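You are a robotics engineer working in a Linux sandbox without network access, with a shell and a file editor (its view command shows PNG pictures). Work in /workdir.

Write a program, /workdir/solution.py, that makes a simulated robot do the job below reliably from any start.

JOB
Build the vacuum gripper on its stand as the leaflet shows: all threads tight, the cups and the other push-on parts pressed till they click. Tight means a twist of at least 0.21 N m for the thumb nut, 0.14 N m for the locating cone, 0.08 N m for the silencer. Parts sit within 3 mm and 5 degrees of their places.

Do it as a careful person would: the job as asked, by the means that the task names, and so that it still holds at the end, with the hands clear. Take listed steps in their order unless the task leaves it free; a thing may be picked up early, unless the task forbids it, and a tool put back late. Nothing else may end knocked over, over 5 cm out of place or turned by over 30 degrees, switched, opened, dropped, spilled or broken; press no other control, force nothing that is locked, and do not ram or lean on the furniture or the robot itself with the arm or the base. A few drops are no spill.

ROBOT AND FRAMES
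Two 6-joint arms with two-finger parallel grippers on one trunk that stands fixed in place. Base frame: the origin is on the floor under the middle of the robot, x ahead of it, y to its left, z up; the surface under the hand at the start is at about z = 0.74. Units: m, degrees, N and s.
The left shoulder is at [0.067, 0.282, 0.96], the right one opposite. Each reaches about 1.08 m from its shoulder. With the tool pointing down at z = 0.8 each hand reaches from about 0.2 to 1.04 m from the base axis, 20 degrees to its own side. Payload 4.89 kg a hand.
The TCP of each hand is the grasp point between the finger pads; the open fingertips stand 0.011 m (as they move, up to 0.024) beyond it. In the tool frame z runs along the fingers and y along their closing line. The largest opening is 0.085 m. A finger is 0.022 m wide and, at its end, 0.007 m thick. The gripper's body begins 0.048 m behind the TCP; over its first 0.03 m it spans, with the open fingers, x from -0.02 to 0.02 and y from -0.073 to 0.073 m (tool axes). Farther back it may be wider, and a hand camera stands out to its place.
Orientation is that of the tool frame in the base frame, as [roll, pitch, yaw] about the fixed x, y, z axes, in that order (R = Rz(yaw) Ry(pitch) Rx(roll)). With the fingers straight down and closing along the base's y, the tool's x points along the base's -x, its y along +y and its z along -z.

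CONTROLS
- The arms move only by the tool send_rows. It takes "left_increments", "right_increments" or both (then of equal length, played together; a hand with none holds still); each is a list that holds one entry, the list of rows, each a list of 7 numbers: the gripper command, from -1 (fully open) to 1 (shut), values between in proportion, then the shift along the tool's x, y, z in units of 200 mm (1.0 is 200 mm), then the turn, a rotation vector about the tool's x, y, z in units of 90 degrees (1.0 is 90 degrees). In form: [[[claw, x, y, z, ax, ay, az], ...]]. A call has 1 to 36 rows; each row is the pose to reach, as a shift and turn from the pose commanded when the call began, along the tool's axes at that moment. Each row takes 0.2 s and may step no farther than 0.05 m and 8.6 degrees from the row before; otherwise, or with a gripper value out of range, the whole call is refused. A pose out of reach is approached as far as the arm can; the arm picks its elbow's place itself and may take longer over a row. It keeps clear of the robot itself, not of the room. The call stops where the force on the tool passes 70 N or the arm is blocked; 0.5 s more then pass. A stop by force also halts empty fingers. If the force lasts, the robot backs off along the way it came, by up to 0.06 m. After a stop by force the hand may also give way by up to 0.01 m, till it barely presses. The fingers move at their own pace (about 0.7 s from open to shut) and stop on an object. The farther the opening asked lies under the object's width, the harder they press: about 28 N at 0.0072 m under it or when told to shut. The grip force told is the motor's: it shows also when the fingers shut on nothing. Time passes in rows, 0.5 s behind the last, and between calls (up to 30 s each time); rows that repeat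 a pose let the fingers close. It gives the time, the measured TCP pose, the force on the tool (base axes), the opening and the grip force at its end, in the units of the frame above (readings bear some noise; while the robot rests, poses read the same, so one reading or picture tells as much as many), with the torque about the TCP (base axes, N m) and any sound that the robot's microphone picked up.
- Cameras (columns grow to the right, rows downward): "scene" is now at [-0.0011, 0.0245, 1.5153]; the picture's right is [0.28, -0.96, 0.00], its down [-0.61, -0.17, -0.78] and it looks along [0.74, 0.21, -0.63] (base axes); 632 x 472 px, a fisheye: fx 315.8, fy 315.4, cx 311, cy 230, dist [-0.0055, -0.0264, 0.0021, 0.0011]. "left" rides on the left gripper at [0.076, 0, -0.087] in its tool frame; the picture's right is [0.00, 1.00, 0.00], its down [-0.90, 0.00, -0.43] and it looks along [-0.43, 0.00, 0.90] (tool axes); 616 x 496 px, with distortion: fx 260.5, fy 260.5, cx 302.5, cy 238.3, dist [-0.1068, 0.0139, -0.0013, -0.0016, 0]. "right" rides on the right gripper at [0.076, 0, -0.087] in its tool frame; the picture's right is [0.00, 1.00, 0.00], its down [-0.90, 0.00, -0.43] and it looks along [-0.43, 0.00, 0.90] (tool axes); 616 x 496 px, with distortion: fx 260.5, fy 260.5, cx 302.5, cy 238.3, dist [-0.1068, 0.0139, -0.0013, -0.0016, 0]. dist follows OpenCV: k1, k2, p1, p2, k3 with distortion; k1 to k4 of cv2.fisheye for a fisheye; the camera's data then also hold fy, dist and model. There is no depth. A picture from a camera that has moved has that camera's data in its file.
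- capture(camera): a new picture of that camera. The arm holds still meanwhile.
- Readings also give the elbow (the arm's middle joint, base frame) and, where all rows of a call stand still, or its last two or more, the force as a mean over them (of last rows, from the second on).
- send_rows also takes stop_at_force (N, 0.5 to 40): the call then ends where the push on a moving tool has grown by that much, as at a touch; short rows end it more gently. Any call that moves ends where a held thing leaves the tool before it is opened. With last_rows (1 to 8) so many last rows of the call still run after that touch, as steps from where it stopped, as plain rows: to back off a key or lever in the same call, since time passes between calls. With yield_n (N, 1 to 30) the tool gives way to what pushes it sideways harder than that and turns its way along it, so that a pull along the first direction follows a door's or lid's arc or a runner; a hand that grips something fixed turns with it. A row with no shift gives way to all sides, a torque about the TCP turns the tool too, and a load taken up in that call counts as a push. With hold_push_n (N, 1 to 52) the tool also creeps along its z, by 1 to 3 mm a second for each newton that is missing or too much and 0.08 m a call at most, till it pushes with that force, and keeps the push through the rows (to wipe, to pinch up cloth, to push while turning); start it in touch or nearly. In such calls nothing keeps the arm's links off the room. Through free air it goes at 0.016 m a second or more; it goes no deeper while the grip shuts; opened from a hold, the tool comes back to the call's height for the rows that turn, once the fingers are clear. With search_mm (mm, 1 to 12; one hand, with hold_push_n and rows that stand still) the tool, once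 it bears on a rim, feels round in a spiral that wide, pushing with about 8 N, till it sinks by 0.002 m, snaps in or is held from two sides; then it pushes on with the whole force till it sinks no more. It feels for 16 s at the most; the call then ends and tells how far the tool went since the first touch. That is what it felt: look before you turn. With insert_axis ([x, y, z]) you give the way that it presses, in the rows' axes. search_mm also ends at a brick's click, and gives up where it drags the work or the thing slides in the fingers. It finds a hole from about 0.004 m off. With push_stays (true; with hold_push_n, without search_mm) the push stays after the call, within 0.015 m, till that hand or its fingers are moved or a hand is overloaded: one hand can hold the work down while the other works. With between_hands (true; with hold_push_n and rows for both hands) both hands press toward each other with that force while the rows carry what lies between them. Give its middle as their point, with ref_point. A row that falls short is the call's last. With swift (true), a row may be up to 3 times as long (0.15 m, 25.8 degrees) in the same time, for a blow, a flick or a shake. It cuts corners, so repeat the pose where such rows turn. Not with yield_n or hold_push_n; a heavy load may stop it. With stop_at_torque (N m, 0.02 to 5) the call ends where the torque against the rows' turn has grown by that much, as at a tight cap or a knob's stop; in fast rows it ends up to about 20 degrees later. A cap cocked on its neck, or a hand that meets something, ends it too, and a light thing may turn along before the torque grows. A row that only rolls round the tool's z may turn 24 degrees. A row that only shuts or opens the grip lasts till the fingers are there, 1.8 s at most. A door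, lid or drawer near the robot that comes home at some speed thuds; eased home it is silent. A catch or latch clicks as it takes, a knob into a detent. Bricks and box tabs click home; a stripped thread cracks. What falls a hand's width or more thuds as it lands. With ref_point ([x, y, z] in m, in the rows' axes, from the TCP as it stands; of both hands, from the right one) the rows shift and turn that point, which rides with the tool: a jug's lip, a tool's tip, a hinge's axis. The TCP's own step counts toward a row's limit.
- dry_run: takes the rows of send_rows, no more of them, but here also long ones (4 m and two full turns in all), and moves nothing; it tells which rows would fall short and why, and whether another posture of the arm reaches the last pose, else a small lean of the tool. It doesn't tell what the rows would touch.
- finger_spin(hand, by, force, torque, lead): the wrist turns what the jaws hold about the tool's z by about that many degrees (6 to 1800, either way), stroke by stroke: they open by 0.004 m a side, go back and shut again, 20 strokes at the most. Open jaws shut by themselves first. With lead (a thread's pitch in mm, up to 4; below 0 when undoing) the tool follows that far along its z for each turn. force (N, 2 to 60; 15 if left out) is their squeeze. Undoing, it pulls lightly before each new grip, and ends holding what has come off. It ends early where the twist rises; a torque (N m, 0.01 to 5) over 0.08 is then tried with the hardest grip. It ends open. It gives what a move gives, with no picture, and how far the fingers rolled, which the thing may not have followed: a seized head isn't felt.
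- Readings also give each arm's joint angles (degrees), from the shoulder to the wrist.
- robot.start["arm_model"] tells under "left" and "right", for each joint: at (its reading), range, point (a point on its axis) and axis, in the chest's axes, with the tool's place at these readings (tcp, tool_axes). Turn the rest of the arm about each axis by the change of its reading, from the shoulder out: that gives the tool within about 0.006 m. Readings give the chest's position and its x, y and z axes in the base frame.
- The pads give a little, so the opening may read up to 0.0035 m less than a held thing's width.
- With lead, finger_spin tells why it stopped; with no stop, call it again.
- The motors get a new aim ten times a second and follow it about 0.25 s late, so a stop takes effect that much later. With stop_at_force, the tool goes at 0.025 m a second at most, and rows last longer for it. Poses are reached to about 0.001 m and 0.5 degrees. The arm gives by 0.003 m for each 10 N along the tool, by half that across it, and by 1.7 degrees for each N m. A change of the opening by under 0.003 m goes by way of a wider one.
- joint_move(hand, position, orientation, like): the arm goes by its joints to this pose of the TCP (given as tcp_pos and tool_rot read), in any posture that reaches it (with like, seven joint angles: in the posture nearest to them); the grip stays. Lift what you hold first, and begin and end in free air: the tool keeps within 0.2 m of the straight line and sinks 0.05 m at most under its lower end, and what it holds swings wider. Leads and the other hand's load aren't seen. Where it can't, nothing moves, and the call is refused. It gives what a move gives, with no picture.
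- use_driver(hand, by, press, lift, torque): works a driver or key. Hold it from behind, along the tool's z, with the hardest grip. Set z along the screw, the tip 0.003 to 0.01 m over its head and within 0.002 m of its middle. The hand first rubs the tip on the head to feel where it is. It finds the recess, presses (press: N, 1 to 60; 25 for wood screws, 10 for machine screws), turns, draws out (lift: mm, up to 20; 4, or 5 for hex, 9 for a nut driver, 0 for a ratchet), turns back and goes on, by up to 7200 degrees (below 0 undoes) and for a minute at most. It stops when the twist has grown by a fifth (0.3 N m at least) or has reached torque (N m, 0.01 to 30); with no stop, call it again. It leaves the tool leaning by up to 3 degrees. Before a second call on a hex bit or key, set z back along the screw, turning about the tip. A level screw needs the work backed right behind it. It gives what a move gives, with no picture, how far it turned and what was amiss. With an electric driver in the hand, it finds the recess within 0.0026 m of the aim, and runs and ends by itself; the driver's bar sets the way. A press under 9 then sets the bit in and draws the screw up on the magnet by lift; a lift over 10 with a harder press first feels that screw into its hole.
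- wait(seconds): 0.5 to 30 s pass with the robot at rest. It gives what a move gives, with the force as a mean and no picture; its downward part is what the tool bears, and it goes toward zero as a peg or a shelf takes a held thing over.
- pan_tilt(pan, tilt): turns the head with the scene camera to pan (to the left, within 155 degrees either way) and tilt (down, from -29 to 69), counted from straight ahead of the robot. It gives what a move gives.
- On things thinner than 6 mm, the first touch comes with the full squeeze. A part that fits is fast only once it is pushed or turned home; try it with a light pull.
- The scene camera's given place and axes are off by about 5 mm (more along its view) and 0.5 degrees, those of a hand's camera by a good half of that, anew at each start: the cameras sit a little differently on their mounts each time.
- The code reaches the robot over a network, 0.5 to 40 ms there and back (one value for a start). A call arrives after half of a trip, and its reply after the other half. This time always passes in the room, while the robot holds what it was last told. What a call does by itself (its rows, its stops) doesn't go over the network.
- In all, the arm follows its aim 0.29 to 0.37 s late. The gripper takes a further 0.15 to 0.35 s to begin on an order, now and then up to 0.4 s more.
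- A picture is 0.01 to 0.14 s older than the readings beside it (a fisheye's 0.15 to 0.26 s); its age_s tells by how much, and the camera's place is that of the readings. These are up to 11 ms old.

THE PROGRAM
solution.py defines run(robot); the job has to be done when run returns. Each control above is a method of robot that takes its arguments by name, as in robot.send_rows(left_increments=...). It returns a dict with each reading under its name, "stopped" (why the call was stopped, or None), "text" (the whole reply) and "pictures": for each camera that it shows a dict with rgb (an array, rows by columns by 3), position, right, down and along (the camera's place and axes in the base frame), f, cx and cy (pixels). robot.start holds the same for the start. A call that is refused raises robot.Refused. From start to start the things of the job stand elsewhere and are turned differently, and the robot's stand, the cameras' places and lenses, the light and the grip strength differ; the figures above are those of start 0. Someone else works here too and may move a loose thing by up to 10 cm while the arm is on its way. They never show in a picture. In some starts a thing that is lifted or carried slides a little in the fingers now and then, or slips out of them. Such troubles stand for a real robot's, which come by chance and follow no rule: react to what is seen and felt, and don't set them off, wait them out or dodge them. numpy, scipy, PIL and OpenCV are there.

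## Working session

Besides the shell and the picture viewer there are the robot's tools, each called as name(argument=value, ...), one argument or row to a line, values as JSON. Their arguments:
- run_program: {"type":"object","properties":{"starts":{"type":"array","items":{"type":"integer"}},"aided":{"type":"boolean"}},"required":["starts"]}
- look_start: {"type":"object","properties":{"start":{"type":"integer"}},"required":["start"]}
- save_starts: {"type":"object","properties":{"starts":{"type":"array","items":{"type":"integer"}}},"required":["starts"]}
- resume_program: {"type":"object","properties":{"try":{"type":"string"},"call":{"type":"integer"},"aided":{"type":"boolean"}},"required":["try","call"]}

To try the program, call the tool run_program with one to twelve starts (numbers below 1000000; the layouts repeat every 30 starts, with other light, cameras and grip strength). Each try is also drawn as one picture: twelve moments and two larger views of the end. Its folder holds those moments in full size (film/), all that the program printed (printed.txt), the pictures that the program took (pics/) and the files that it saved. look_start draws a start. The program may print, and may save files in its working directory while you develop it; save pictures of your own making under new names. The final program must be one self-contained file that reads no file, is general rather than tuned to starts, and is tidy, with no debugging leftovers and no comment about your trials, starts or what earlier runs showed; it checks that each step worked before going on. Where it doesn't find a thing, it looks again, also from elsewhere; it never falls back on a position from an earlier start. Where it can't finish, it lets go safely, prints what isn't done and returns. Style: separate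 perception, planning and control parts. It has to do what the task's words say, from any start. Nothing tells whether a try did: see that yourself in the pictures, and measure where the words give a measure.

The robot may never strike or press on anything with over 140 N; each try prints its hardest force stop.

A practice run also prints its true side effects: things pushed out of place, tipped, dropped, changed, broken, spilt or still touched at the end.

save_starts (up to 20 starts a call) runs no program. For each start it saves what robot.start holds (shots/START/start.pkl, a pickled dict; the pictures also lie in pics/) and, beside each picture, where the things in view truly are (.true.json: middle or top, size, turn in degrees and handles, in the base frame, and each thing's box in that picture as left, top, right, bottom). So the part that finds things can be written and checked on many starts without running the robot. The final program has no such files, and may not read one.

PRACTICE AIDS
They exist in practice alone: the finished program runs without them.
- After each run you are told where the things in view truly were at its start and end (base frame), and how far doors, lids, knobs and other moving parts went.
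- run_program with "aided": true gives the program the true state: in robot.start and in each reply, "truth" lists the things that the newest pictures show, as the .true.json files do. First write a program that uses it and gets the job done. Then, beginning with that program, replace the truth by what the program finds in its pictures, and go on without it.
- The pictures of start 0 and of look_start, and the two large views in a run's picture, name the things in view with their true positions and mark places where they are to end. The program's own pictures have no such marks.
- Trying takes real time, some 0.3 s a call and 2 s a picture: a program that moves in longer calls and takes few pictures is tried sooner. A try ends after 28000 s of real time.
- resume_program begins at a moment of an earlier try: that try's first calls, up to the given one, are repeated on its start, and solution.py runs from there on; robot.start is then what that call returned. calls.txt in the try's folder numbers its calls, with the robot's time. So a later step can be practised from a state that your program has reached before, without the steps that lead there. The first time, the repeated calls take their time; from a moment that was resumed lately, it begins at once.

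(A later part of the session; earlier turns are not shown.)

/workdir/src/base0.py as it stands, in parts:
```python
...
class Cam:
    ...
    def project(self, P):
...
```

View /workdir/v/a.png

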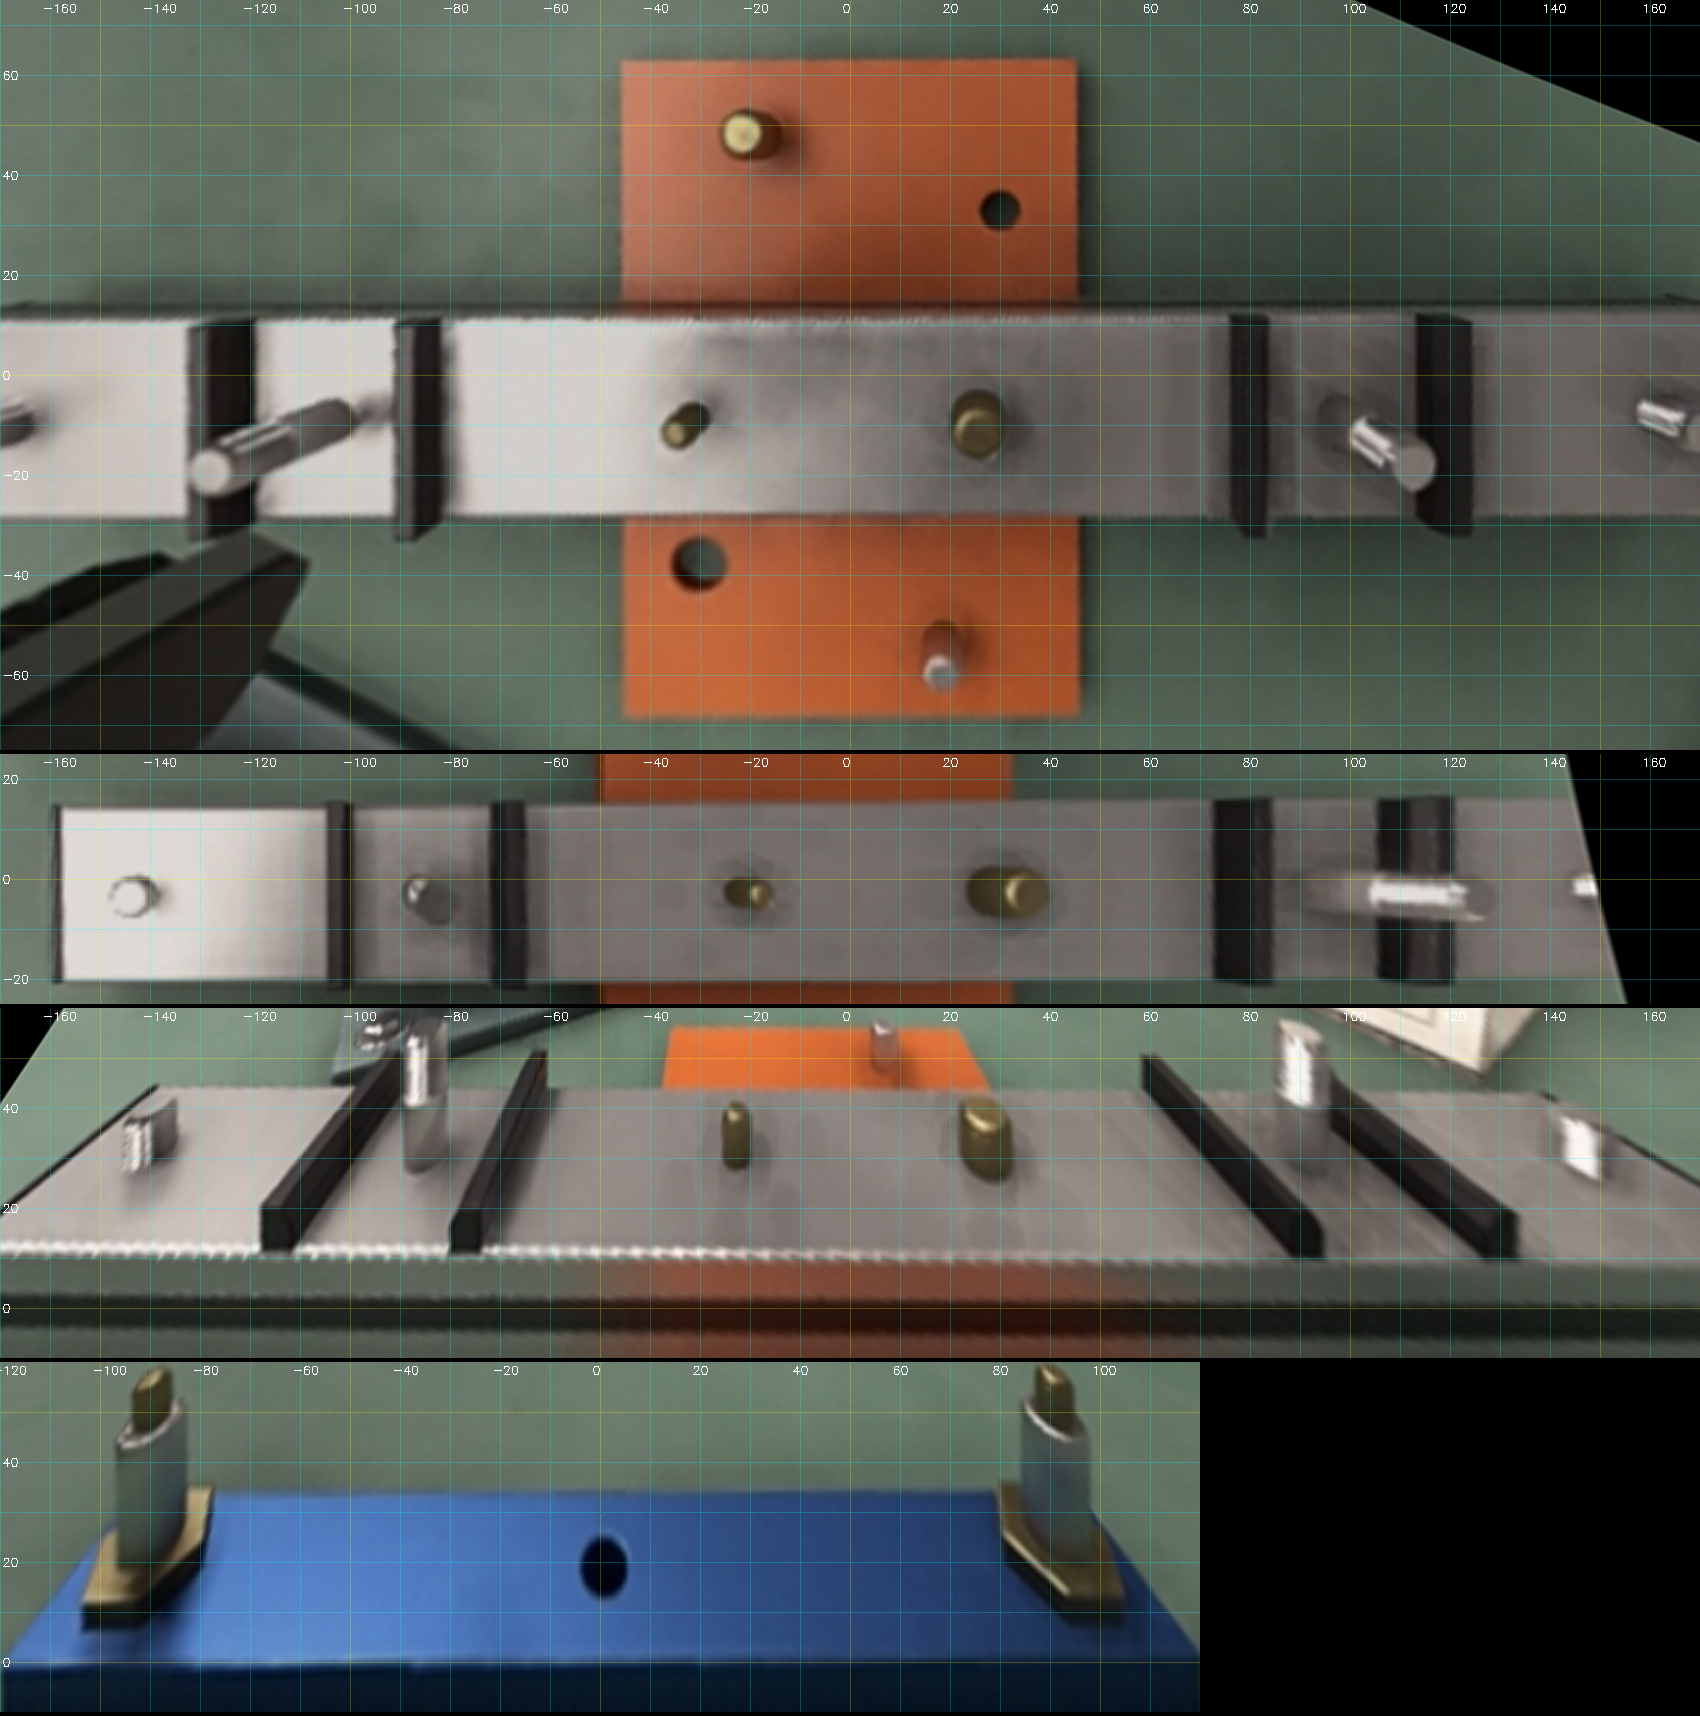

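```bash
cd /workdir; cat > fitdims.py <<'EOF'
"""offline: refine dims + mounts"""
import sys; sys.path.insert(0,'src')
from base0 import *
from scipy.optimize import least_squares
np.set_printoptions(suppress=True,precision=3,linewidth=200)
def box(x0,x1,y0,y1,z0,z1): return ('box',np.array([[x0,y0,z0],[x1,y1,z1]],float)/1000)
def rev(x,y,prof): return ('rev',np.array([x,y])/1000,np.array(prof,float)/1000)
def peg(x,y,r,z0,z1,c=1.0): return rev(x,y,[(r,z0),(r,z1-c),(r-c,z1)])
def ring(x,y,z,r): return ('ring',np.array([x,y,z,r])/1000)
def samples(prims,C,step=0.002):
    """list of (prim idx, kind, params arrays)"""
    out=[]
    for k,p in enumerate(prims):
        if p[0]=='box':
            lo,hi=p[1]; fr=[];T=[];S=[]
            for a in range(3):
                b,c=(a+1)%3,(a+2)%3; n=max(1,int((hi[a]-lo[a])/(step*1.5)))
                for i in (0,1):
                    for j in (0,1):
                        fb=(C[b]>hi[b]) if i else (C[b]<lo[b]); fc=(C[c]>hi[c]) if j else (C[c]<lo[c])
                        if not(fb or fc): continue
                        f=np.zeros((n,3)); f[:,a]=(np.arange(n)+.5)/n; f[:,b]=i; f[:,c]=j
                        fr.append(f); T.append(np.tile(np.eye(3)[a],(n,1))); S.append(np.full(n,fb!=fc))
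            if fr: out.append((k,np.vstack(fr),np.vstack(T),np.concatenate(S)))
        elif p[0]=='ring':
            th=np.linspace(0,2*np.pi,20,endpoint=False)
            out.append((k,th,np.c_[-np.sin(th),np.cos(th),0*th],np.ones(20,bool)))
        else:
            c=C[:2]-p[1]; rho=np.hypot(*c); phi=np.arctan2(c[1],c[0]); pr=p[2]
            full=np.vstack([[0,pr[0,1]],pr,[0,pr[-1,1]]]); d=np.diff(full,axis=0)
            U=[];TH=[];T=[];S=[]
            for i in range(len(pr)):
                n=max(10,int(2*np.pi*pr[i,0]/step*1.5)); th=np.linspace(0,2*np.pi,n,endpoint=False)
                f=[d[j,1]*(rho*np.cos(th-phi)-pr[i,0])-d[j,0]*(C[2]-pr[i,1])>0 for j in (i,i+1)]
                m=f[0]!=f[1]
                U+= [i]*m.sum(); TH+=list(th[m]); T+=list(np.c_[-np.sin(th),np.cos(th),0*th][m]); S+=[True]*m.sum()
                if i+1<len(pr) and abs(d[i+1,1])>1e-6:
                    dr,dz=d[i+1]; v=(pr[i,0]+dr*(C[2]-pr[i,1])/dz)/rho
                    if abs(v)<1:
                        n=int(np.hypot(dr,dz)/step*1.5)
                        for t in (phi+np.arccos(v),phi-np.arccos(v)):
                            U+=list(i+(np.arange(n)+.5)/max(n,1)); TH+=[t]*n; T+=[np.array([dr*np.cos(t),dr*np.sin(t),dz])/np.hypot(dr,dz)]*n; S+=[True]*n
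            if U: out.append((k,np.c_[U,TH],np.array(T),np.array(S)))
    return out
def points(prims,sm):
    P=[]
    for k,f,_,_ in sm:
        p=prims[k]
        if p[0]=='box': P.append(p[1][0]+f*(p[1][1]-p[1][0]))
        elif p[0]=='ring': P.append(p[1][:3]+p[1][3]*np.c_[np.cos(f),np.sin(f),0*f])
        else:
            i=np.arange(len(p[2])); r=np.interp(f[:,0],i,p[2][:,0]); z=np.interp(f[:,0],i,p[2][:,1])
            P.append(np.c_[p[1][0]+r*np.cos(f[:,1]),p[1][1]+r*np.sin(f[:,1]),z])
    return np.vstack(P)
def hidden(prims,P,C,eps=0.00025):
    D=C-P; D[np.abs(D)<1e-9]=1e-9; h=np.zeros(len(P),bool)
    for p in prims:
        if p[0]=='box':
            a=(p[1][0]+eps-P)/D; b=(p[1][1]-eps-P)/D
            h|=np.maximum(np.minimum(a,b).max(1),0)<np.minimum(np.maximum(a,b).min(1),1)
        elif p[0]=='rev':
            Q=P[:,:2]-p[1]
            for j,((r0,z0),(r1,z1)) in enumerate(zip(p[2][:-1],p[2][1:])):
                if z1-z0<1e-6: continue
                a=(z0+eps-P[:,2])/D[:,2]; b=(z1-eps-P[:,2])/D[:,2]
                s0=np.maximum(np.minimum(a,b),0); s1=np.minimum(np.maximum(a,b),1)
                k=(r1-r0)/(z1-z0); ra=r0-eps+k*(P[:,2]-z0); rb=k*D[:,2]
                A=(D[:,:2]**2).sum(1)-rb**2; B=(Q*D[:,:2]).sum(1)-ra*rb; Cc=(Q**2).sum(1)-ra**2
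                sv=np.clip(-B/np.where(np.abs(A)<1e-12,1e-12,A),s0,s1)
                h|=(s0<s1)&(np.min([A*s*s+2*B*s+Cc for s in (s0,s1,sv)],0)<0)
    return h
def measure(img,uv,n,L):
    o=np.arange(-L-1,L+1.01,0.5); t=np.c_[-n[:,1],n[:,0]]
    pr=0
    for w in (-0.8,0,0.8):
        q=(uv[:,None]+o[None,:,None]*n[:,None]+w*t[:,None]).astype(np.float32)
        pr=pr+cv2.remap(img,q[...,0],q[...,1],cv2.INTER_CUBIC)/3
    g=np.linalg.norm(pr[:,2:]-pr[:,:-2],axis=2); o=o[1:-1]
    pk=(g[:,1:-1]>=g[:,:-2])&(g[:,1:-1]>g[:,2:])
    sc=pk*g[:,1:-1]*np.exp(-.5*(o[1:-1]/(0.6*L))**2)
    j=sc.argmax(1)+1; i=np.arange(len(j)); a,b,c=g[i,j-1],g[i,j],g[i,j+1]
    return o[j]+0.5*0.5*(a-c)/np.minimum(a-2*b+c,-1e-6), b*(sc.max(1)>0)

D0=dict(s_w=60,s_top=50,s_t=12,s_bw=70,s_bt=8,s_px=30,s_py=35,s_r1=5,s_r2=3.5,s_ph=16,
 b_pw=45,b_pl=65,b_pt=6,b_l=162,b_w=18,b_top=26,b_hx=30,b_hy=35,b_h1=5.5,b_h2=4,b_qx=18,b_qy=50,b_q1=5,b_q2=4,b_qh=10,b_ex=25,b_e1=3,b_e2=5,b_eh=10,b_sx=90,b_sr=4,b_sh=26,b_cx=145,b_cr=4,b_ch=10,b_ri=14,b_ro=18,b_rh=8,
 a_l=108,a_w=12,a_t=12,a_h=4.5,a_sx=90,a_nh=5,a_r=6,a_sh=43,a_tr=3.5,a_th=53,
 e_l=40,e_w=15,e_t=28,e_x1=26,e_x2=26,e_r1=3.5,e_r2=4,e_h1=10,e_h2=10,
 cup_r0=10,cup_z0=10,cup_r1=16,cup_z1=17,cup_r2=11,cup_z2=22,cup_r3=18,cup_h=30,
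 nut_r0=10,nut_z0=5,nut_r=14,nut_h=20,nut_b=4,sil_r=10.5,sil_z=37,sil_r1=8,sil_h=40,cone_r=12,cone_z=48,cone_r1=4,cone_h=70,
 plug_r=10,plug_z=28,plug_r1=6,plug_r2=7.5,plug_h=46,sen_r=9,sen_h=56,fil_r=13,fil_z=30,fil_r1=9,fil_h=34,spr_r=8.5,spr_h=24)
def shapes(d):
    class g: pass
    g.__dict__ ; g=type('g',(),d)
    S={}
    S['stand']=[box(-g.s_w,g.s_w,-g.s_w,g.s_w,g.s_top-g.s_t,g.s_top),box(-g.s_bw,g.s_bw,-g.s_bw,g.s_bw,0,g.s_bt),peg(-g.s_px,-g.s_py,g.s_r1,g.s_top,g.s_top+g.s_ph),peg(g.s_px,g.s_py,g.s_r2,g.s_top,g.s_top+g.s_ph),rev(0,0,[(35,g.s_bt),(35,g.s_top-g.s_t)])]
    t=g.b_top
    S['beam']=[box(-g.b_pw,g.b_pw,-g.b_pl,g.b_pl,0,g.b_pt),box(-g.b_l,g.b_l,-g.b_w,g.b_w,g.b_pt,t),ring(-g.b_hx,-g.b_hy,g.b_pt,g.b_h1),ring(g.b_hx,g.b_hy,g.b_pt,g.b_h2),
       peg(-g.b_qx,g.b_qy,g.b_q1,g.b_pt,g.b_pt+g.b_qh),peg(g.b_qx,-g.b_qy,g.b_q2,g.b_pt,g.b_pt+g.b_qh),peg(-g.b_ex,0,g.b_e1,t,t+g.b_eh),peg(g.b_ex,0,g.b_e2,t,t+g.b_eh)]
    for s in (-1,1):
        x=s*g.b_sx
        S['beam']+=[peg(x,0,g.b_sr,t,t+g.b_sh,.5),peg(s*g.b_cx,0,g.b_cr,t,t+g.b_ch,.5),box(x+g.b_ri,x+g.b_ro,-g.b_w,g.b_w,t,t+g.b_rh),box(x-g.b_ro,x-g.b_ri,-g.b_w,g.b_w,t,t+g.b_rh)]
    S['arm']=[box(-g.a_w,g.a_w,-g.a_l,g.a_l,0,g.a_t),ring(0,0,g.a_t,g.a_h)]+[rev(0,s*g.a_sx,[(g.a_r,g.a_t+g.a_nh),(g.a_r,g.a_sh),(g.a_tr,g.a_sh),(g.a_tr,g.a_th-1),(g.a_tr-1,g.a_th)]) for s in (-1,1)]
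    S['ejector']=[box(-g.e_l,g.e_l,-g.e_w,g.e_w,0,g.e_t),peg(-g.e_x1,0,g.e_r1,g.e_t,g.e_t+g.e_h1,.5),peg(g.e_x2,0,g.e_r2,g.e_t,g.e_t+g.e_h2)]
    S['cup']=[rev(0,0,[(g.cup_r0,0),(g.cup_r0,g.cup_z0),(g.cup_r1,g.cup_z1),(g.cup_r2,g.cup_z2),(g.cup_r3,g.cup_h-1),(g.cup_r3,g.cup_h)])]
    S['nut']=[rev(0,0,[(g.nut_r0,0),(g.nut_r0,g.nut_z0),(g.nut_r,g.nut_z0),(g.nut_r,g.nut_h)]),ring(0,0,g.nut_h,g.nut_b)]
    S['sil']=[rev(0,0,[(g.sil_r,0),(g.sil_r,g.sil_z),(g.sil_r1,g.sil_h)])]
    S['cone']=[rev(0,0,[(g.cone_r,0),(g.cone_r,g.cone_z),(g.cone_r1,g.cone_h)])]
    S['plug']=[rev(0,0,[(g.plug_r,0),(g.plug_r,g.plug_z),(g.plug_r1,g.plug_z+3),(g.plug_r1,g.plug_h-8),(g.plug_r2,g.plug_h-6),(g.plug_r2,g.plug_h-3),(g.plug_r2-2,g.plug_h)])]
    S['sensor']=[rev(0,0,[(g.sen_r,0),(g.sen_r,g.sen_h-2),(g.sen_r-2,g.sen_h)])]
    S['filt']=[rev(0,0,[(g.fil_r,0),(g.fil_r,g.fil_z),(g.fil_r1,g.fil_h)])]
    S['spring']=[rev(0,0,[(g.spr_r,0),(g.spr_r,g.spr_h)])]
    return S
B0=[('stand',.84,.05,-90),('beam',.886,.223,28),('arm',.819,.397,-89),('arm',.88,.476,101),('ejector',.696,-.247,118),('cup',.645,-.359,0),('cup',.704,-.094,0),('cup',1.022,-.104,0),('cup',1.003,-.225,0),('nut',.764,-.37,0),('nut',.966,-.047,0),
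  ('sil',.766,-.413,0),('cone',.825,-.391,0),('cone',.908,-.133,0),('plug',.875,-.2,0),('sensor',.85,-.092,0),('filt',.973,-.398,0),('spring',.754,-.093,0),('spring',.746,.023,0),('spring',.753,-.054,0),('spring',.809,-.096,0)]
FING=np.array([[0,496],[0,400],[50,400],[80,360],[150,335],[190,282],[220,282],[220,340],[200,400],[410,400],[388,340],[388,282],[420,282],[460,335],[530,360],[560,400],[616,400],[616,496]],np.int32)
sh=pickle.load(open('runs/006_start0/shots.pkl','rb'))
X=dict(D0)
for i,b in enumerate(B0): X.update({f'x{i}':b[1]*1000,f'y{i}':b[2]*1000,f'w{i}':b[3]})
for s in 'lr':
    for k in ('mx','my','mz','rx','ry','rz','bx','by','bz'): X[s+k]=0.
import os
if os.path.exists('dims.pkl') and len(sys.argv)>1: X.update(pickle.load(open('dims.pkl','rb')))
for a in sys.argv[2:]:
    if '=' in a: X[a.split('=')[0]]=float(a.split('=')[1])
base=[Cam(s['pic']) for s in sh]
def cam(i,X):
    c=Cam.__new__(Cam); c.__dict__.update(base[i].__dict__); s=sh[i]['side'][0]
    c.p=c.p+c.R@np.array([X[s+'mx'],X[s+'my'],X[s+'mz']])/1000+np.array([X[s+'bx'],X[s+'by'],X[s+'bz']])/1000
    c.R=c.R@cv2.Rodrigues(np.radians([X[s+'rx'],X[s+'ry'],X[s+'rz']]))[0]
    return c
def pose(j,X):
    a=math.radians(X[f'w{j}']); return np.array([[math.cos(a),-math.sin(a),0],[math.sin(a),math.cos(a),0],[0,0,1]]),np.array([X[f'x{j}']/1000,X[f'y{j}']/1000,0.74])
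imgs=[cv2.GaussianBlur(c.rgb.astype(np.float32),(0,0),0.6) for c in base]
mask=np.zeros((496,616),np.uint8); cv2.fillPoly(mask,[FING],1); mask[:6]=1; mask[:,:6]=1; mask[:,-6:]=1; mask[-6:]=1
def observe(X,L,maxd=0.24):
    S=shapes(X); obs=[]
    for i in range(len(sh)):
        c=cam(i,X); loc=[(pose(j,X)) for j in range(len(B0))]
        for j,b in enumerate(B0):
            R,t=loc[j]; C=R.T@(c.p-t)
            if np.linalg.norm(C)>maxd+0.03*(j<2) or ((t-c.p)@c.R[:,2])<0.02: continue
            sm=samples(S[b[0]],C); P=points(S[b[0]],sm)@R.T+t; T=np.vstack([s[2] for s in sm])@R.T; sil=np.concatenate([s[3] for s in sm])
            Q=(P-c.p)@c.R; ok=(Q[:,2]>0.03)&(np.hypot(Q[:,0],Q[:,1])<1.5*Q[:,2])
            uv=c.project(P); ok&=mask[np.clip(uv[:,1],0,495).astype(int),np.clip(uv[:,0],0,615).astype(int)]==0
            if ok.sum()<5: continue
            for k,b2 in enumerate(B0):
                R2,t2=loc[k]
                if np.linalg.norm(t2-c.p)<0.45: ok&=~hidden(S[b2[0]],(P-t2)@R2,R2.T@(c.p-t2))
            d=c.project(P+1e-4*T)-uv; n=np.c_[d[:,1],-d[:,0]]/(np.linalg.norm(d,axis=1,keepdims=True)+1e-12)
            if ok.sum()<5: continue
            off,g=measure(imgs[i],uv,n,L); vis=ok.copy(); ok&=g>6
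            if ok.sum()<5: continue
            obs.append(dict(i=i,j=j,sm=sm,ok=ok,q=(uv+off[:,None]*n)[ok],n=n[ok],w=(np.minimum(g/25,1)*np.where(sil,1,.5))[ok],uv=uv[vis]))
    return obs
def res(X,obs,sel=None):
    S=shapes(X); cams={}; out=[]
    for o in obs:
        if sel and not sel(o): out.append(None); continue
        if o['i'] not in cams: cams[o['i']]=cam(o['i'],X)
        R,t=pose(o['j'],X); P=points(S[B0[o['j']][0]],o['sm'])[o['ok']]@R.T+t
        out.append(((cams[o['i']].project(P)-o['q'])*o['n']).sum(1))
    return out
PRE=dict(s='stand',b='beam',a='arm',e='ejector',cup='cup',nut='nut',sil='sil',cone='cone',plug='plug',sen='sensor',fil='filt',spr='spring')
def selector(k):
    if '_' in k: return lambda o:B0[o['j']][0]==PRE[k.split('_')[0]]
    if k[0] in 'xyw': return lambda o:o['j']==int(k[1:])
    return lambda o:sh[o['i']]['side'][0]==k[0]
def solve(X,keys,L,c):
    obs=observe(X,L); r0=res(X,obs); r=np.concatenate(r0); w0=np.concatenate([o['w'] for o in obs])
    J=np.zeros((len(r),len(keys)),np.float32)
    for a,k in enumerate(keys):
        Y=dict(X); Y[k]+=0.02
        J[:,a]=np.concatenate([np.zeros(len(u)) if v is None else (v-u)/0.02 for u,v in zip(r0,res(Y,obs,selector(k)))])
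    dx=np.zeros(len(keys))
    for _ in range(8):
        e=r+J@dx; w=w0/(1+(e/c)**2)
        H=J.T@(J*w[:,None])+np.eye(len(keys))*1.0; dx=-np.linalg.solve(H,J.T@(w*r))
    for k,v in zip(keys,dx): X[k]+=float(v)
    print(L,len(r),'med',np.median(np.abs(r)).round(3),np.median(np.abs(e)).round(3),flush=True)
    return obs
def overlay(X,idx,name,scale=2,crop=(58,20,558,340),cols=2):
    obs=observe(X,2,0.35); ims=[]
    for i in idx:
        im=cv2.resize(base[i].rgb,None,fx=scale,fy=scale,interpolation=cv2.INTER_CUBIC)
        for o in obs:
            if o['i']==i:
                for u in o['uv']: cv2.circle(im,tuple(np.round(((u+.5)*scale-.5)*16).astype(int)),16,(255,0,255),-1,cv2.LINE_AA,4)
        ims.append(im[crop[1]*scale:crop[3]*scale,crop[0]*scale:crop[2]*scale])
    while len(ims)%cols: ims.append(ims[0]*0)
    cv2.imwrite(f'v/{name}.png',np.vstack([np.hstack(ims[k:k+cols]) for k in range(0,len(ims),cols)])[...,::-1])
if __name__=='__main__':
    poses=[k for k in X if k[0] in 'xy' or (k[0]=='w' and int(k[1:])<5)]
    mounts=[s+k for s in 'lr' for k in ('mx','my','mz','rx','ry','rz')]+['rbx','rby','rbz','lbz']
    dims=list(D0)
    if len(sys.argv)==1:
        for L in (10,7,5): solve(X,poses+mounts+['s_top','s_w','s_bw','b_top','a_t','e_t'],L,L/3)
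        for L in (6,4): solve(X,poses+mounts+dims,L,L/4)
    for L in (4,3,2,2): solve(X,poses+mounts+dims,L,L/5)
    pickle.dump(X,open('dims.pkl','wb'))
    print({k:round(X[k],2) for k in dims}); print({k:round(X[k],2) for k in mounts})
    for j,b in enumerate(B0): print(b,round(X[f'x{j}']-b[1]*1000,2),round(X[f'y{j}']-b[2]*1000,2),round(X[f'w{j}'],2))
    overlay(X,[0,27,7,8,23,30],'a')
EOF
time python3 fitdims.py
```

```text
10 27252 med 3.143 1.39
7 27134 med 1.124 0.962
5 26587 med 0.876 0.82
6 26723 med 0.865 0.441
4 26463 med 0.414 0.358
4 26568 med 0.359 0.346
3 26349 med 0.336 0.32
2 25765 med 0.304 0.292
2 25710 med 0.293 0.292
{'s_w': 59.92, 's_top': 43.85, 's_t': 10.71, 's_bw': 68.84, 's_bt': 4.59, 's_px': 28.96, 's_py': 36.23, 's_r1': 9.84, 's_r2': 3.86, 's_ph': 18.92, 'b_pw': 45.06, 'b_pl': 65.03, 'b_pt': 5.64, 'b_l': 159.44, 'b_w': 17.45, 'b_top': 25.36, 'b_hx': 30.02, 'b_hy': 35.04, 'b_h1': 5.47, 'b_h2': 3.98, 'b_qx': 17.97, 'b_qy': 49.96, 'b_q1': 4.85, 'b_q2': 3.87, 'b_qh': 11.28, 'b_ex': 24.97, 'b_e1': 2.85, 'b_e2': 4.84, 'b_eh': 9.91, 'b_sx': 87.99, 'b_sr': 3.88, 'b_sh': 25.77, 'b_cx': 144.19, 'b_cr': 3.74, 'b_ch': 9.55, 'b_ri': 13.96, 'b_ro': 18.86, 'b_rh': 8.26, 'a_l': 107.83, 'a_w': 12.9, 'a_t': 13.34, 'a_h': 4.66, 'a_sx': 91.99, 'a_nh': 2.75, 'a_r': 5.41, 'a_sh': 42.29, 'a_tr': 3.05, 'a_th': 51.67, 'e_l': 39.57, 'e_w': 14.55, 'e_t': 26.66, 'e_x1': 24.98, 'e_x2': 25.27, 'e_r1': 2.93, 'e_r2': 4.69, 'e_h1': 9.95, 'e_h2': 10.07, 'cup_r0': 11.06, 'cup_z0': 5.51, 'cup_r1': 17.27, 'cup_z1': 15.16, 'cup_r2': 10.95, 'cup_z2': 24.59, 'cup_r3': 19.53, 'cup_h': 29.45, 'nut_r0': 9.12, 'nut_z0': 2.84, 'nut_r': 13.04, 'nut_h': 19.21, 'nut_b': 3.95, 'sil_r': 10.27, 'sil_z': 32.68, 'sil_r1': 8.09, 'sil_h': 39.23, 'cone_r': 11.92, 'cone_z': 49.63, 'cone_r1': 3.95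, 'cone_h': 69.58, 'plug_r': 10.22, 'plug_z': 29.16, 'plug_r1': 6.54, 'plug_r2': 7.58, 'plug_h': 44.88, 'sen_r': 8.88, 'sen_h': 55.15, 'fil_r': 12.75, 'fil_z': 28.65, 'fil_r1': 8.94, 'fil_h': 32.96, 'spr_r': 7.58, 'spr_h': 21.17}
{'lmx': -0.62, 'lmy': -3.47, 'lmz': -0.32, 'lrx': -0.08, 'lry': -0.11, 'lrz': -0.01, 'rmx': 1.37, 'rmy': 0.52, 'rmz': -2.0, 'rrx': 0.05, 'rry': 0.37, 'rrz': 0.22, 'rbx': 1.74, 'rby': 1.38, 'rbz': -0.34, 'lbz': -1.03}
('stand', 0.84, 0.05, -90) 1.43 0.94 -90.0
('beam', 0.886, 0.223, 28) 0.32 1.25 28.21
('arm', 0.819, 0.397, -89) -0.05 0.54 -89.34
('arm', 0.88, 0.476, 101) 0.25 0.27 100.66
('ejector', 0.696, -0.247, 118) 0.07 1.09 118.02
('cup', 0.645, -0.359, 0) 0.34 0.71 0
('cup', 0.704, -0.094, 0) 0.29 0.53 0
('cup', 1.022, -0.104, 0) 0.0 0.0 0
('cup', 1.003, -0.225, 0) 0.0 0.0 0
('nut', 0.764, -0.37, 0) -0.19 0.44 0
('nut', 0.966, -0.047, 0) -0.59 0.3 0
('sil', 0.766, -0.413, 0) 2.15 -2.0 0
('cone', 0.825, -0.391, 0) 0.36 1.24 0
('cone', 0.908, -0.133, 0) 0.13 0.77 0
('plug', 0.875, -0.2, 0) 0.8 2.36 0
('sensor', 0.85, -0.092, 0) 0.21 0.34 0
('filt', 0.973, -0.398, 0) 0.33 1.19 0
('spring', 0.754, -0.093, 0) 0.19 1.37 0
('spring', 0.746, 0.023, 0) 0.13 0.27 0
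('spring', 0.753, -0.054, 0) 0.73 0.17 0
('spring', 0.809, -0.096, 0) 0.86 1.03 0
real	0m28.872s
user	0m29.962s
sys	0m4.098s
```

View /workdir/v/a.png

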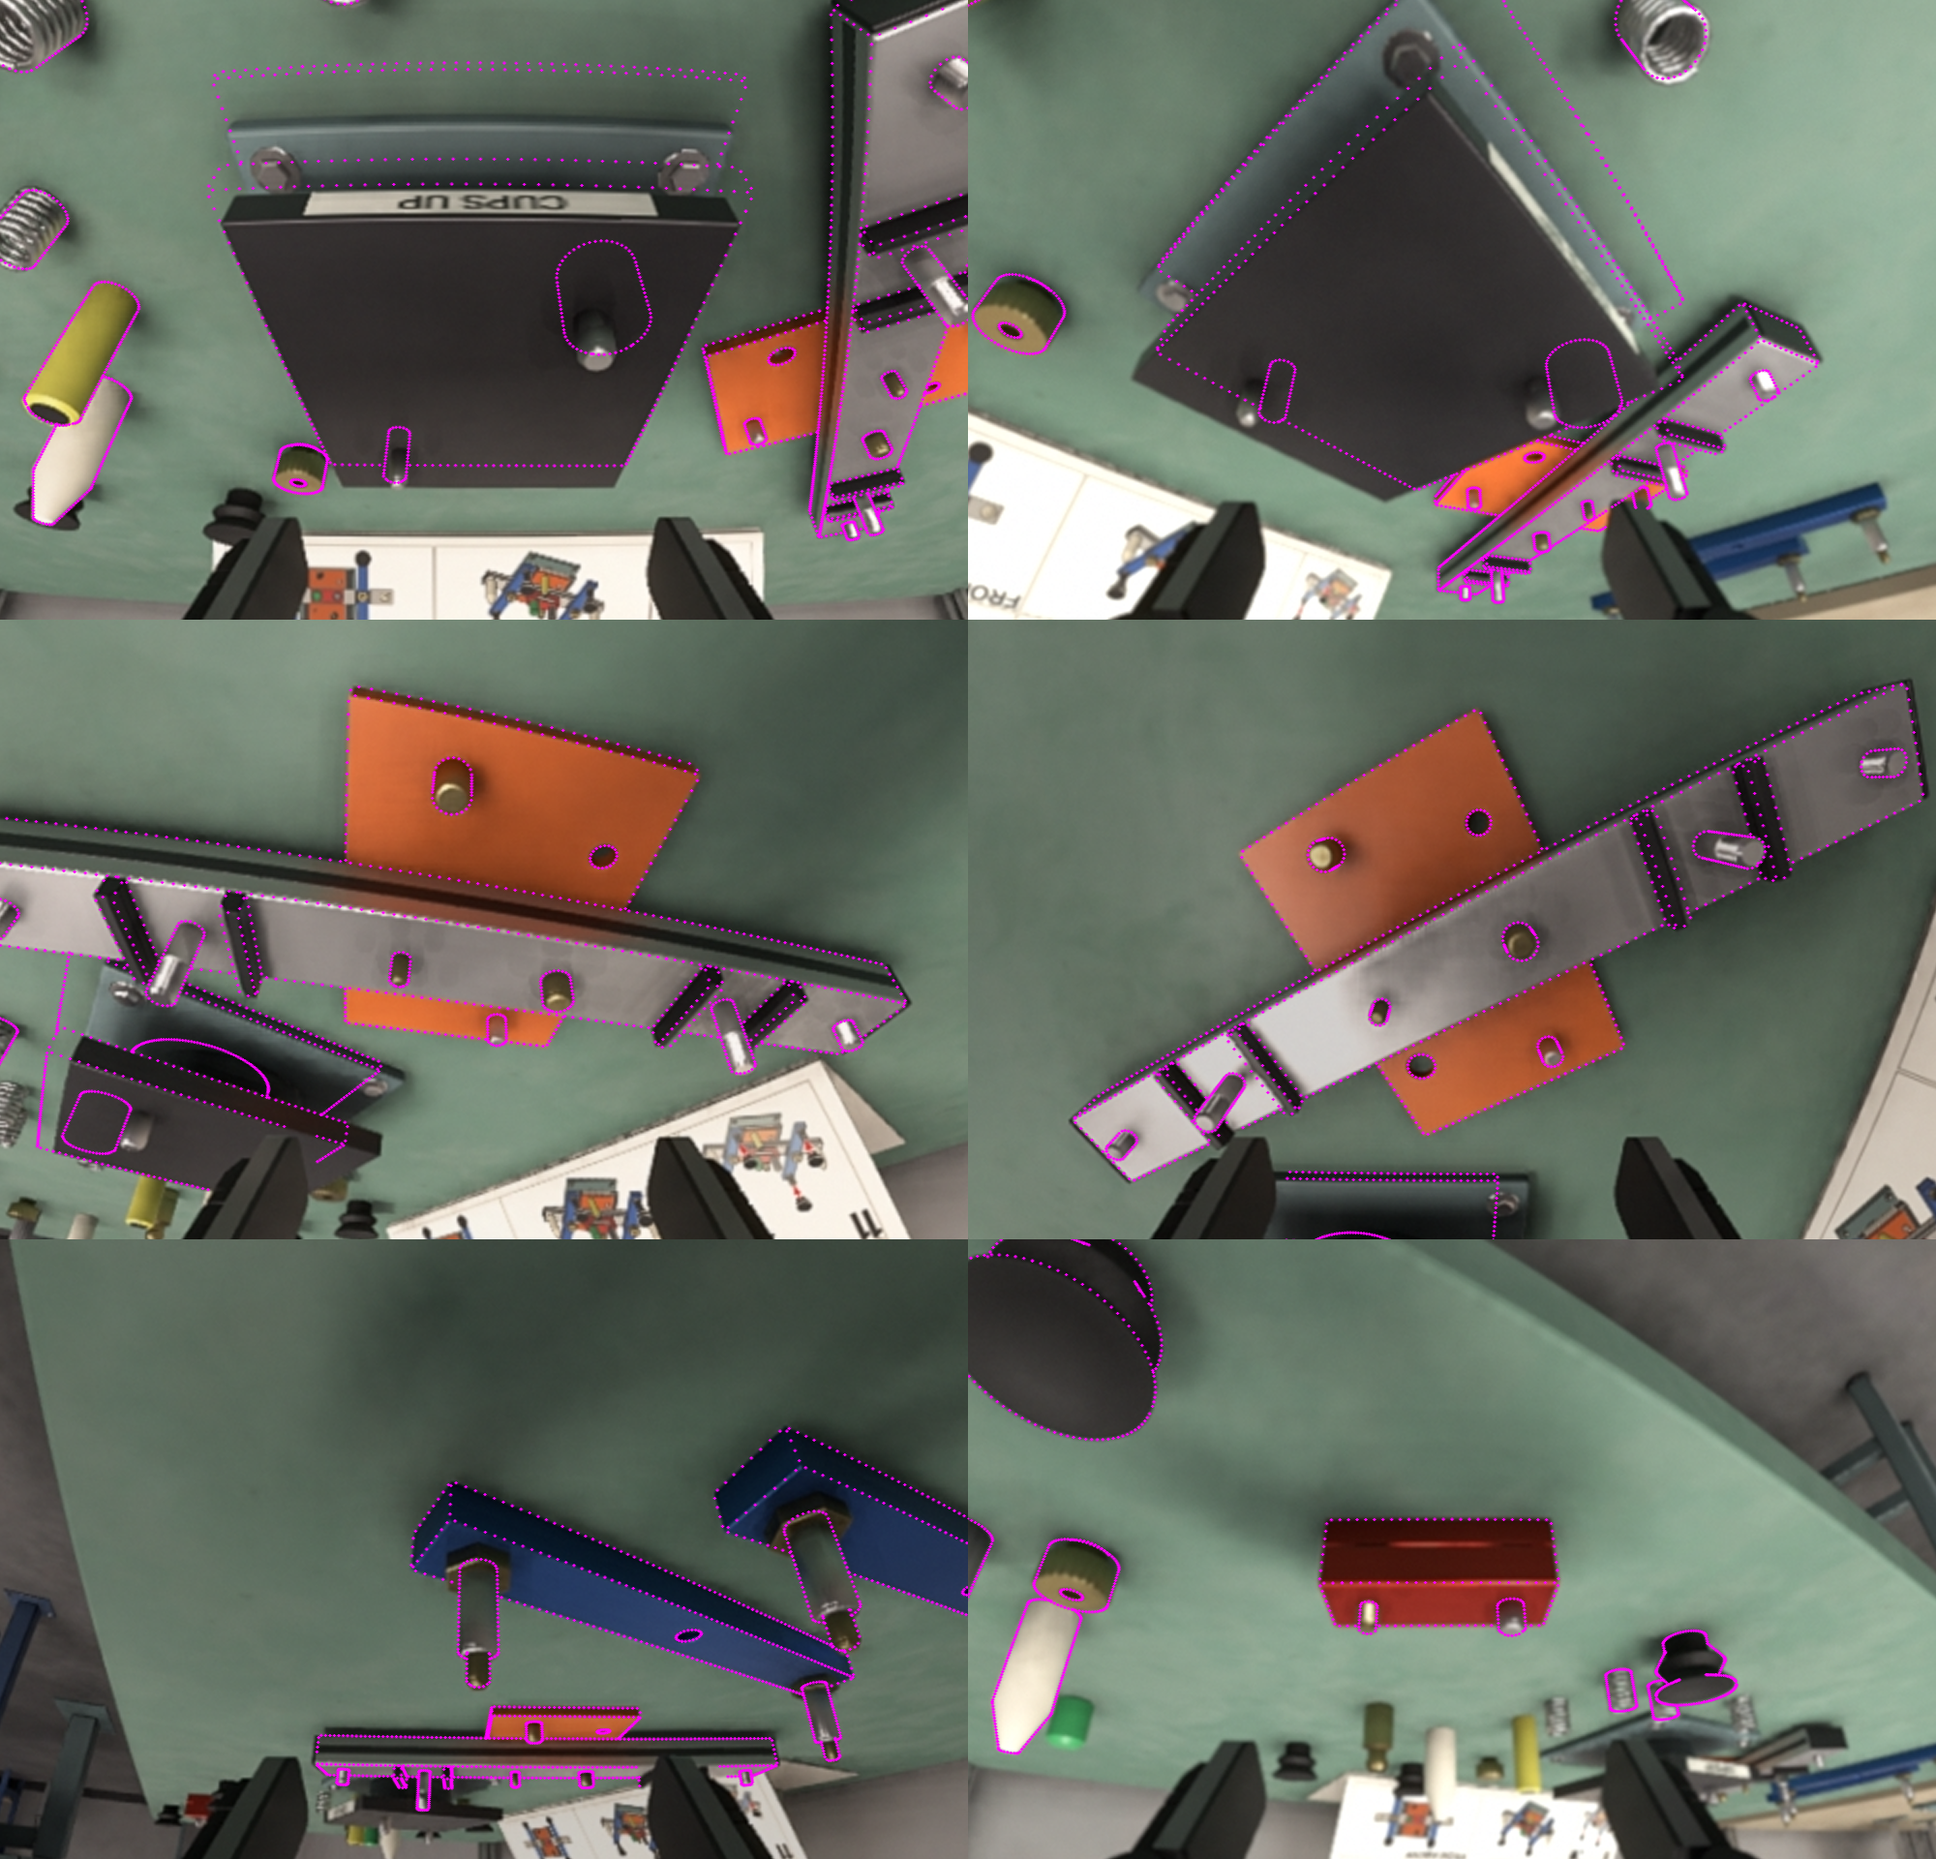

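```bash
cd /workdir; sed -i 's/for L in (4,3,2,2): solve/for L in (6,4,3,2,2): solve/' fitdims.py; python3 fitdims.py c x0=851 s_top=44 s_t=12 s_bw=70 s_bt=6 s_px=30 s_py=35 s_r1=5 s_r2=3.5 s_ph=14 spr_r=8.5 spr_h=24 a_nh=5 | head -8; python3 - <<'EOF'
import sys; sys.argv=['a','c']
from fitdims import *
overlay(X,[0,27,35,47,49,54],'a',scale=4,crop=(190,70,440,280),cols=3)
print([round(X[k],2) for k in ('x0','y0','w0')])
EOF
```

```text
6 28404 med 0.424 0.42
4 27675 med 0.394 0.361
3 27365 med 0.344 0.329
2 26804 med 0.313 0.3
2 26701 med 0.297 0.296
{'s_w': 60.01, 's_top': 43.52, 's_t': 10.25, 's_bw': 68.83, 's_bt': 4.42, 's_px': 30.75, 's_py': 30.57, 's_r1': 2.91, 's_r2': 8.51, 's_ph': 15.02, 'b_pw': 45.06, 'b_pl': 65.03, 'b_pt': 5.66, 'b_l': 159.44, 'b_w': 17.45, 'b_top': 25.37, 'b_hx': 30.02, 'b_hy': 35.05, 'b_h1': 5.47, 'b_h2': 3.98, 'b_qx': 17.97, 'b_qy': 49.97, 'b_q1': 4.85, 'b_q2': 3.87, 'b_qh': 11.27, 'b_ex': 24.97, 'b_e1': 2.85, 'b_e2': 4.84, 'b_eh': 9.91, 'b_sx': 87.99, 'b_sr': 3.88, 'b_sh': 25.75, 'b_cx': 144.2, 'b_cr': 3.74, 'b_ch': 9.55, 'b_ri': 13.97, 'b_ro': 18.86, 'b_rh': 8.26, 'a_l': 107.82, 'a_w': 12.9, 'a_t': 13.37, 'a_h': 4.66, 'a_sx': 91.99, 'a_nh': 2.75, 'a_r': 5.41, 'a_sh': 42.69, 'a_tr': 3.05, 'a_th': 51.69, 'e_l': 39.59, 'e_w': 14.57, 'e_t': 26.57, 'e_x1': 25.0, 'e_x2': 25.25, 'e_r1': 2.92, 'e_r2': 4.69, 'e_h1': 10.01, 'e_h2': 10.12, 'cup_r0': 11.08, 'cup_z0': 4.08, 'cup_r1': 17.26, 'cup_z1': 15.21, 'cup_r2': 12.11, 'cup_z2': 25.29, 'cup_r3': 19.53, 'cup_h': 29.43, 'nut_r0': 9.18, 'nut_z0': 2.79, 'nut_r': 13.04, 'nut_h': 19.16, 'nut_b': 3.95, 'sil_r': 10.27, 'sil_z': 31.66, 'sil_r1': 8.06, 'sil_h': 39.24, 'cone_r': 11.92, 'cone_z': 49.58, 'cone_r1': 3.94, 'cone_h': 69.54, 'plug_r': 10.22, 'plug_z': 29.13, 'plug_r1': 6.55, 'plug_r2': 7.58, 'plug_h':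 44.87, 'sen_r': 8.88, 'sen_h': 55.1, 'fil_r': 12.75, 'fil_z': 28.61, 'fil_r1': 8.97, 'fil_h': 32.89, 'spr_r': 7.62, 'spr_h': 21.2}
{'lmx': -0.62, 'lmy': -3.47, 'lmz': -0.3, 'lrx': -0.08, 'lry': -0.11, 'lrz': -0.01, 'rmx': 1.45, 'rmy': 0.59, 'rmz': -1.99, 'rrx': 0.08, 'rry': 0.35, 'rrz': 0.21, 'rbx': 1.89, 'rby': 1.35, 'rbz': -0.38, 'lbz': -1.0}
('stand', 0.84, 0.05, -90) 9.26 0.89 -89.98
[849.26, 50.89, -89.98]
```

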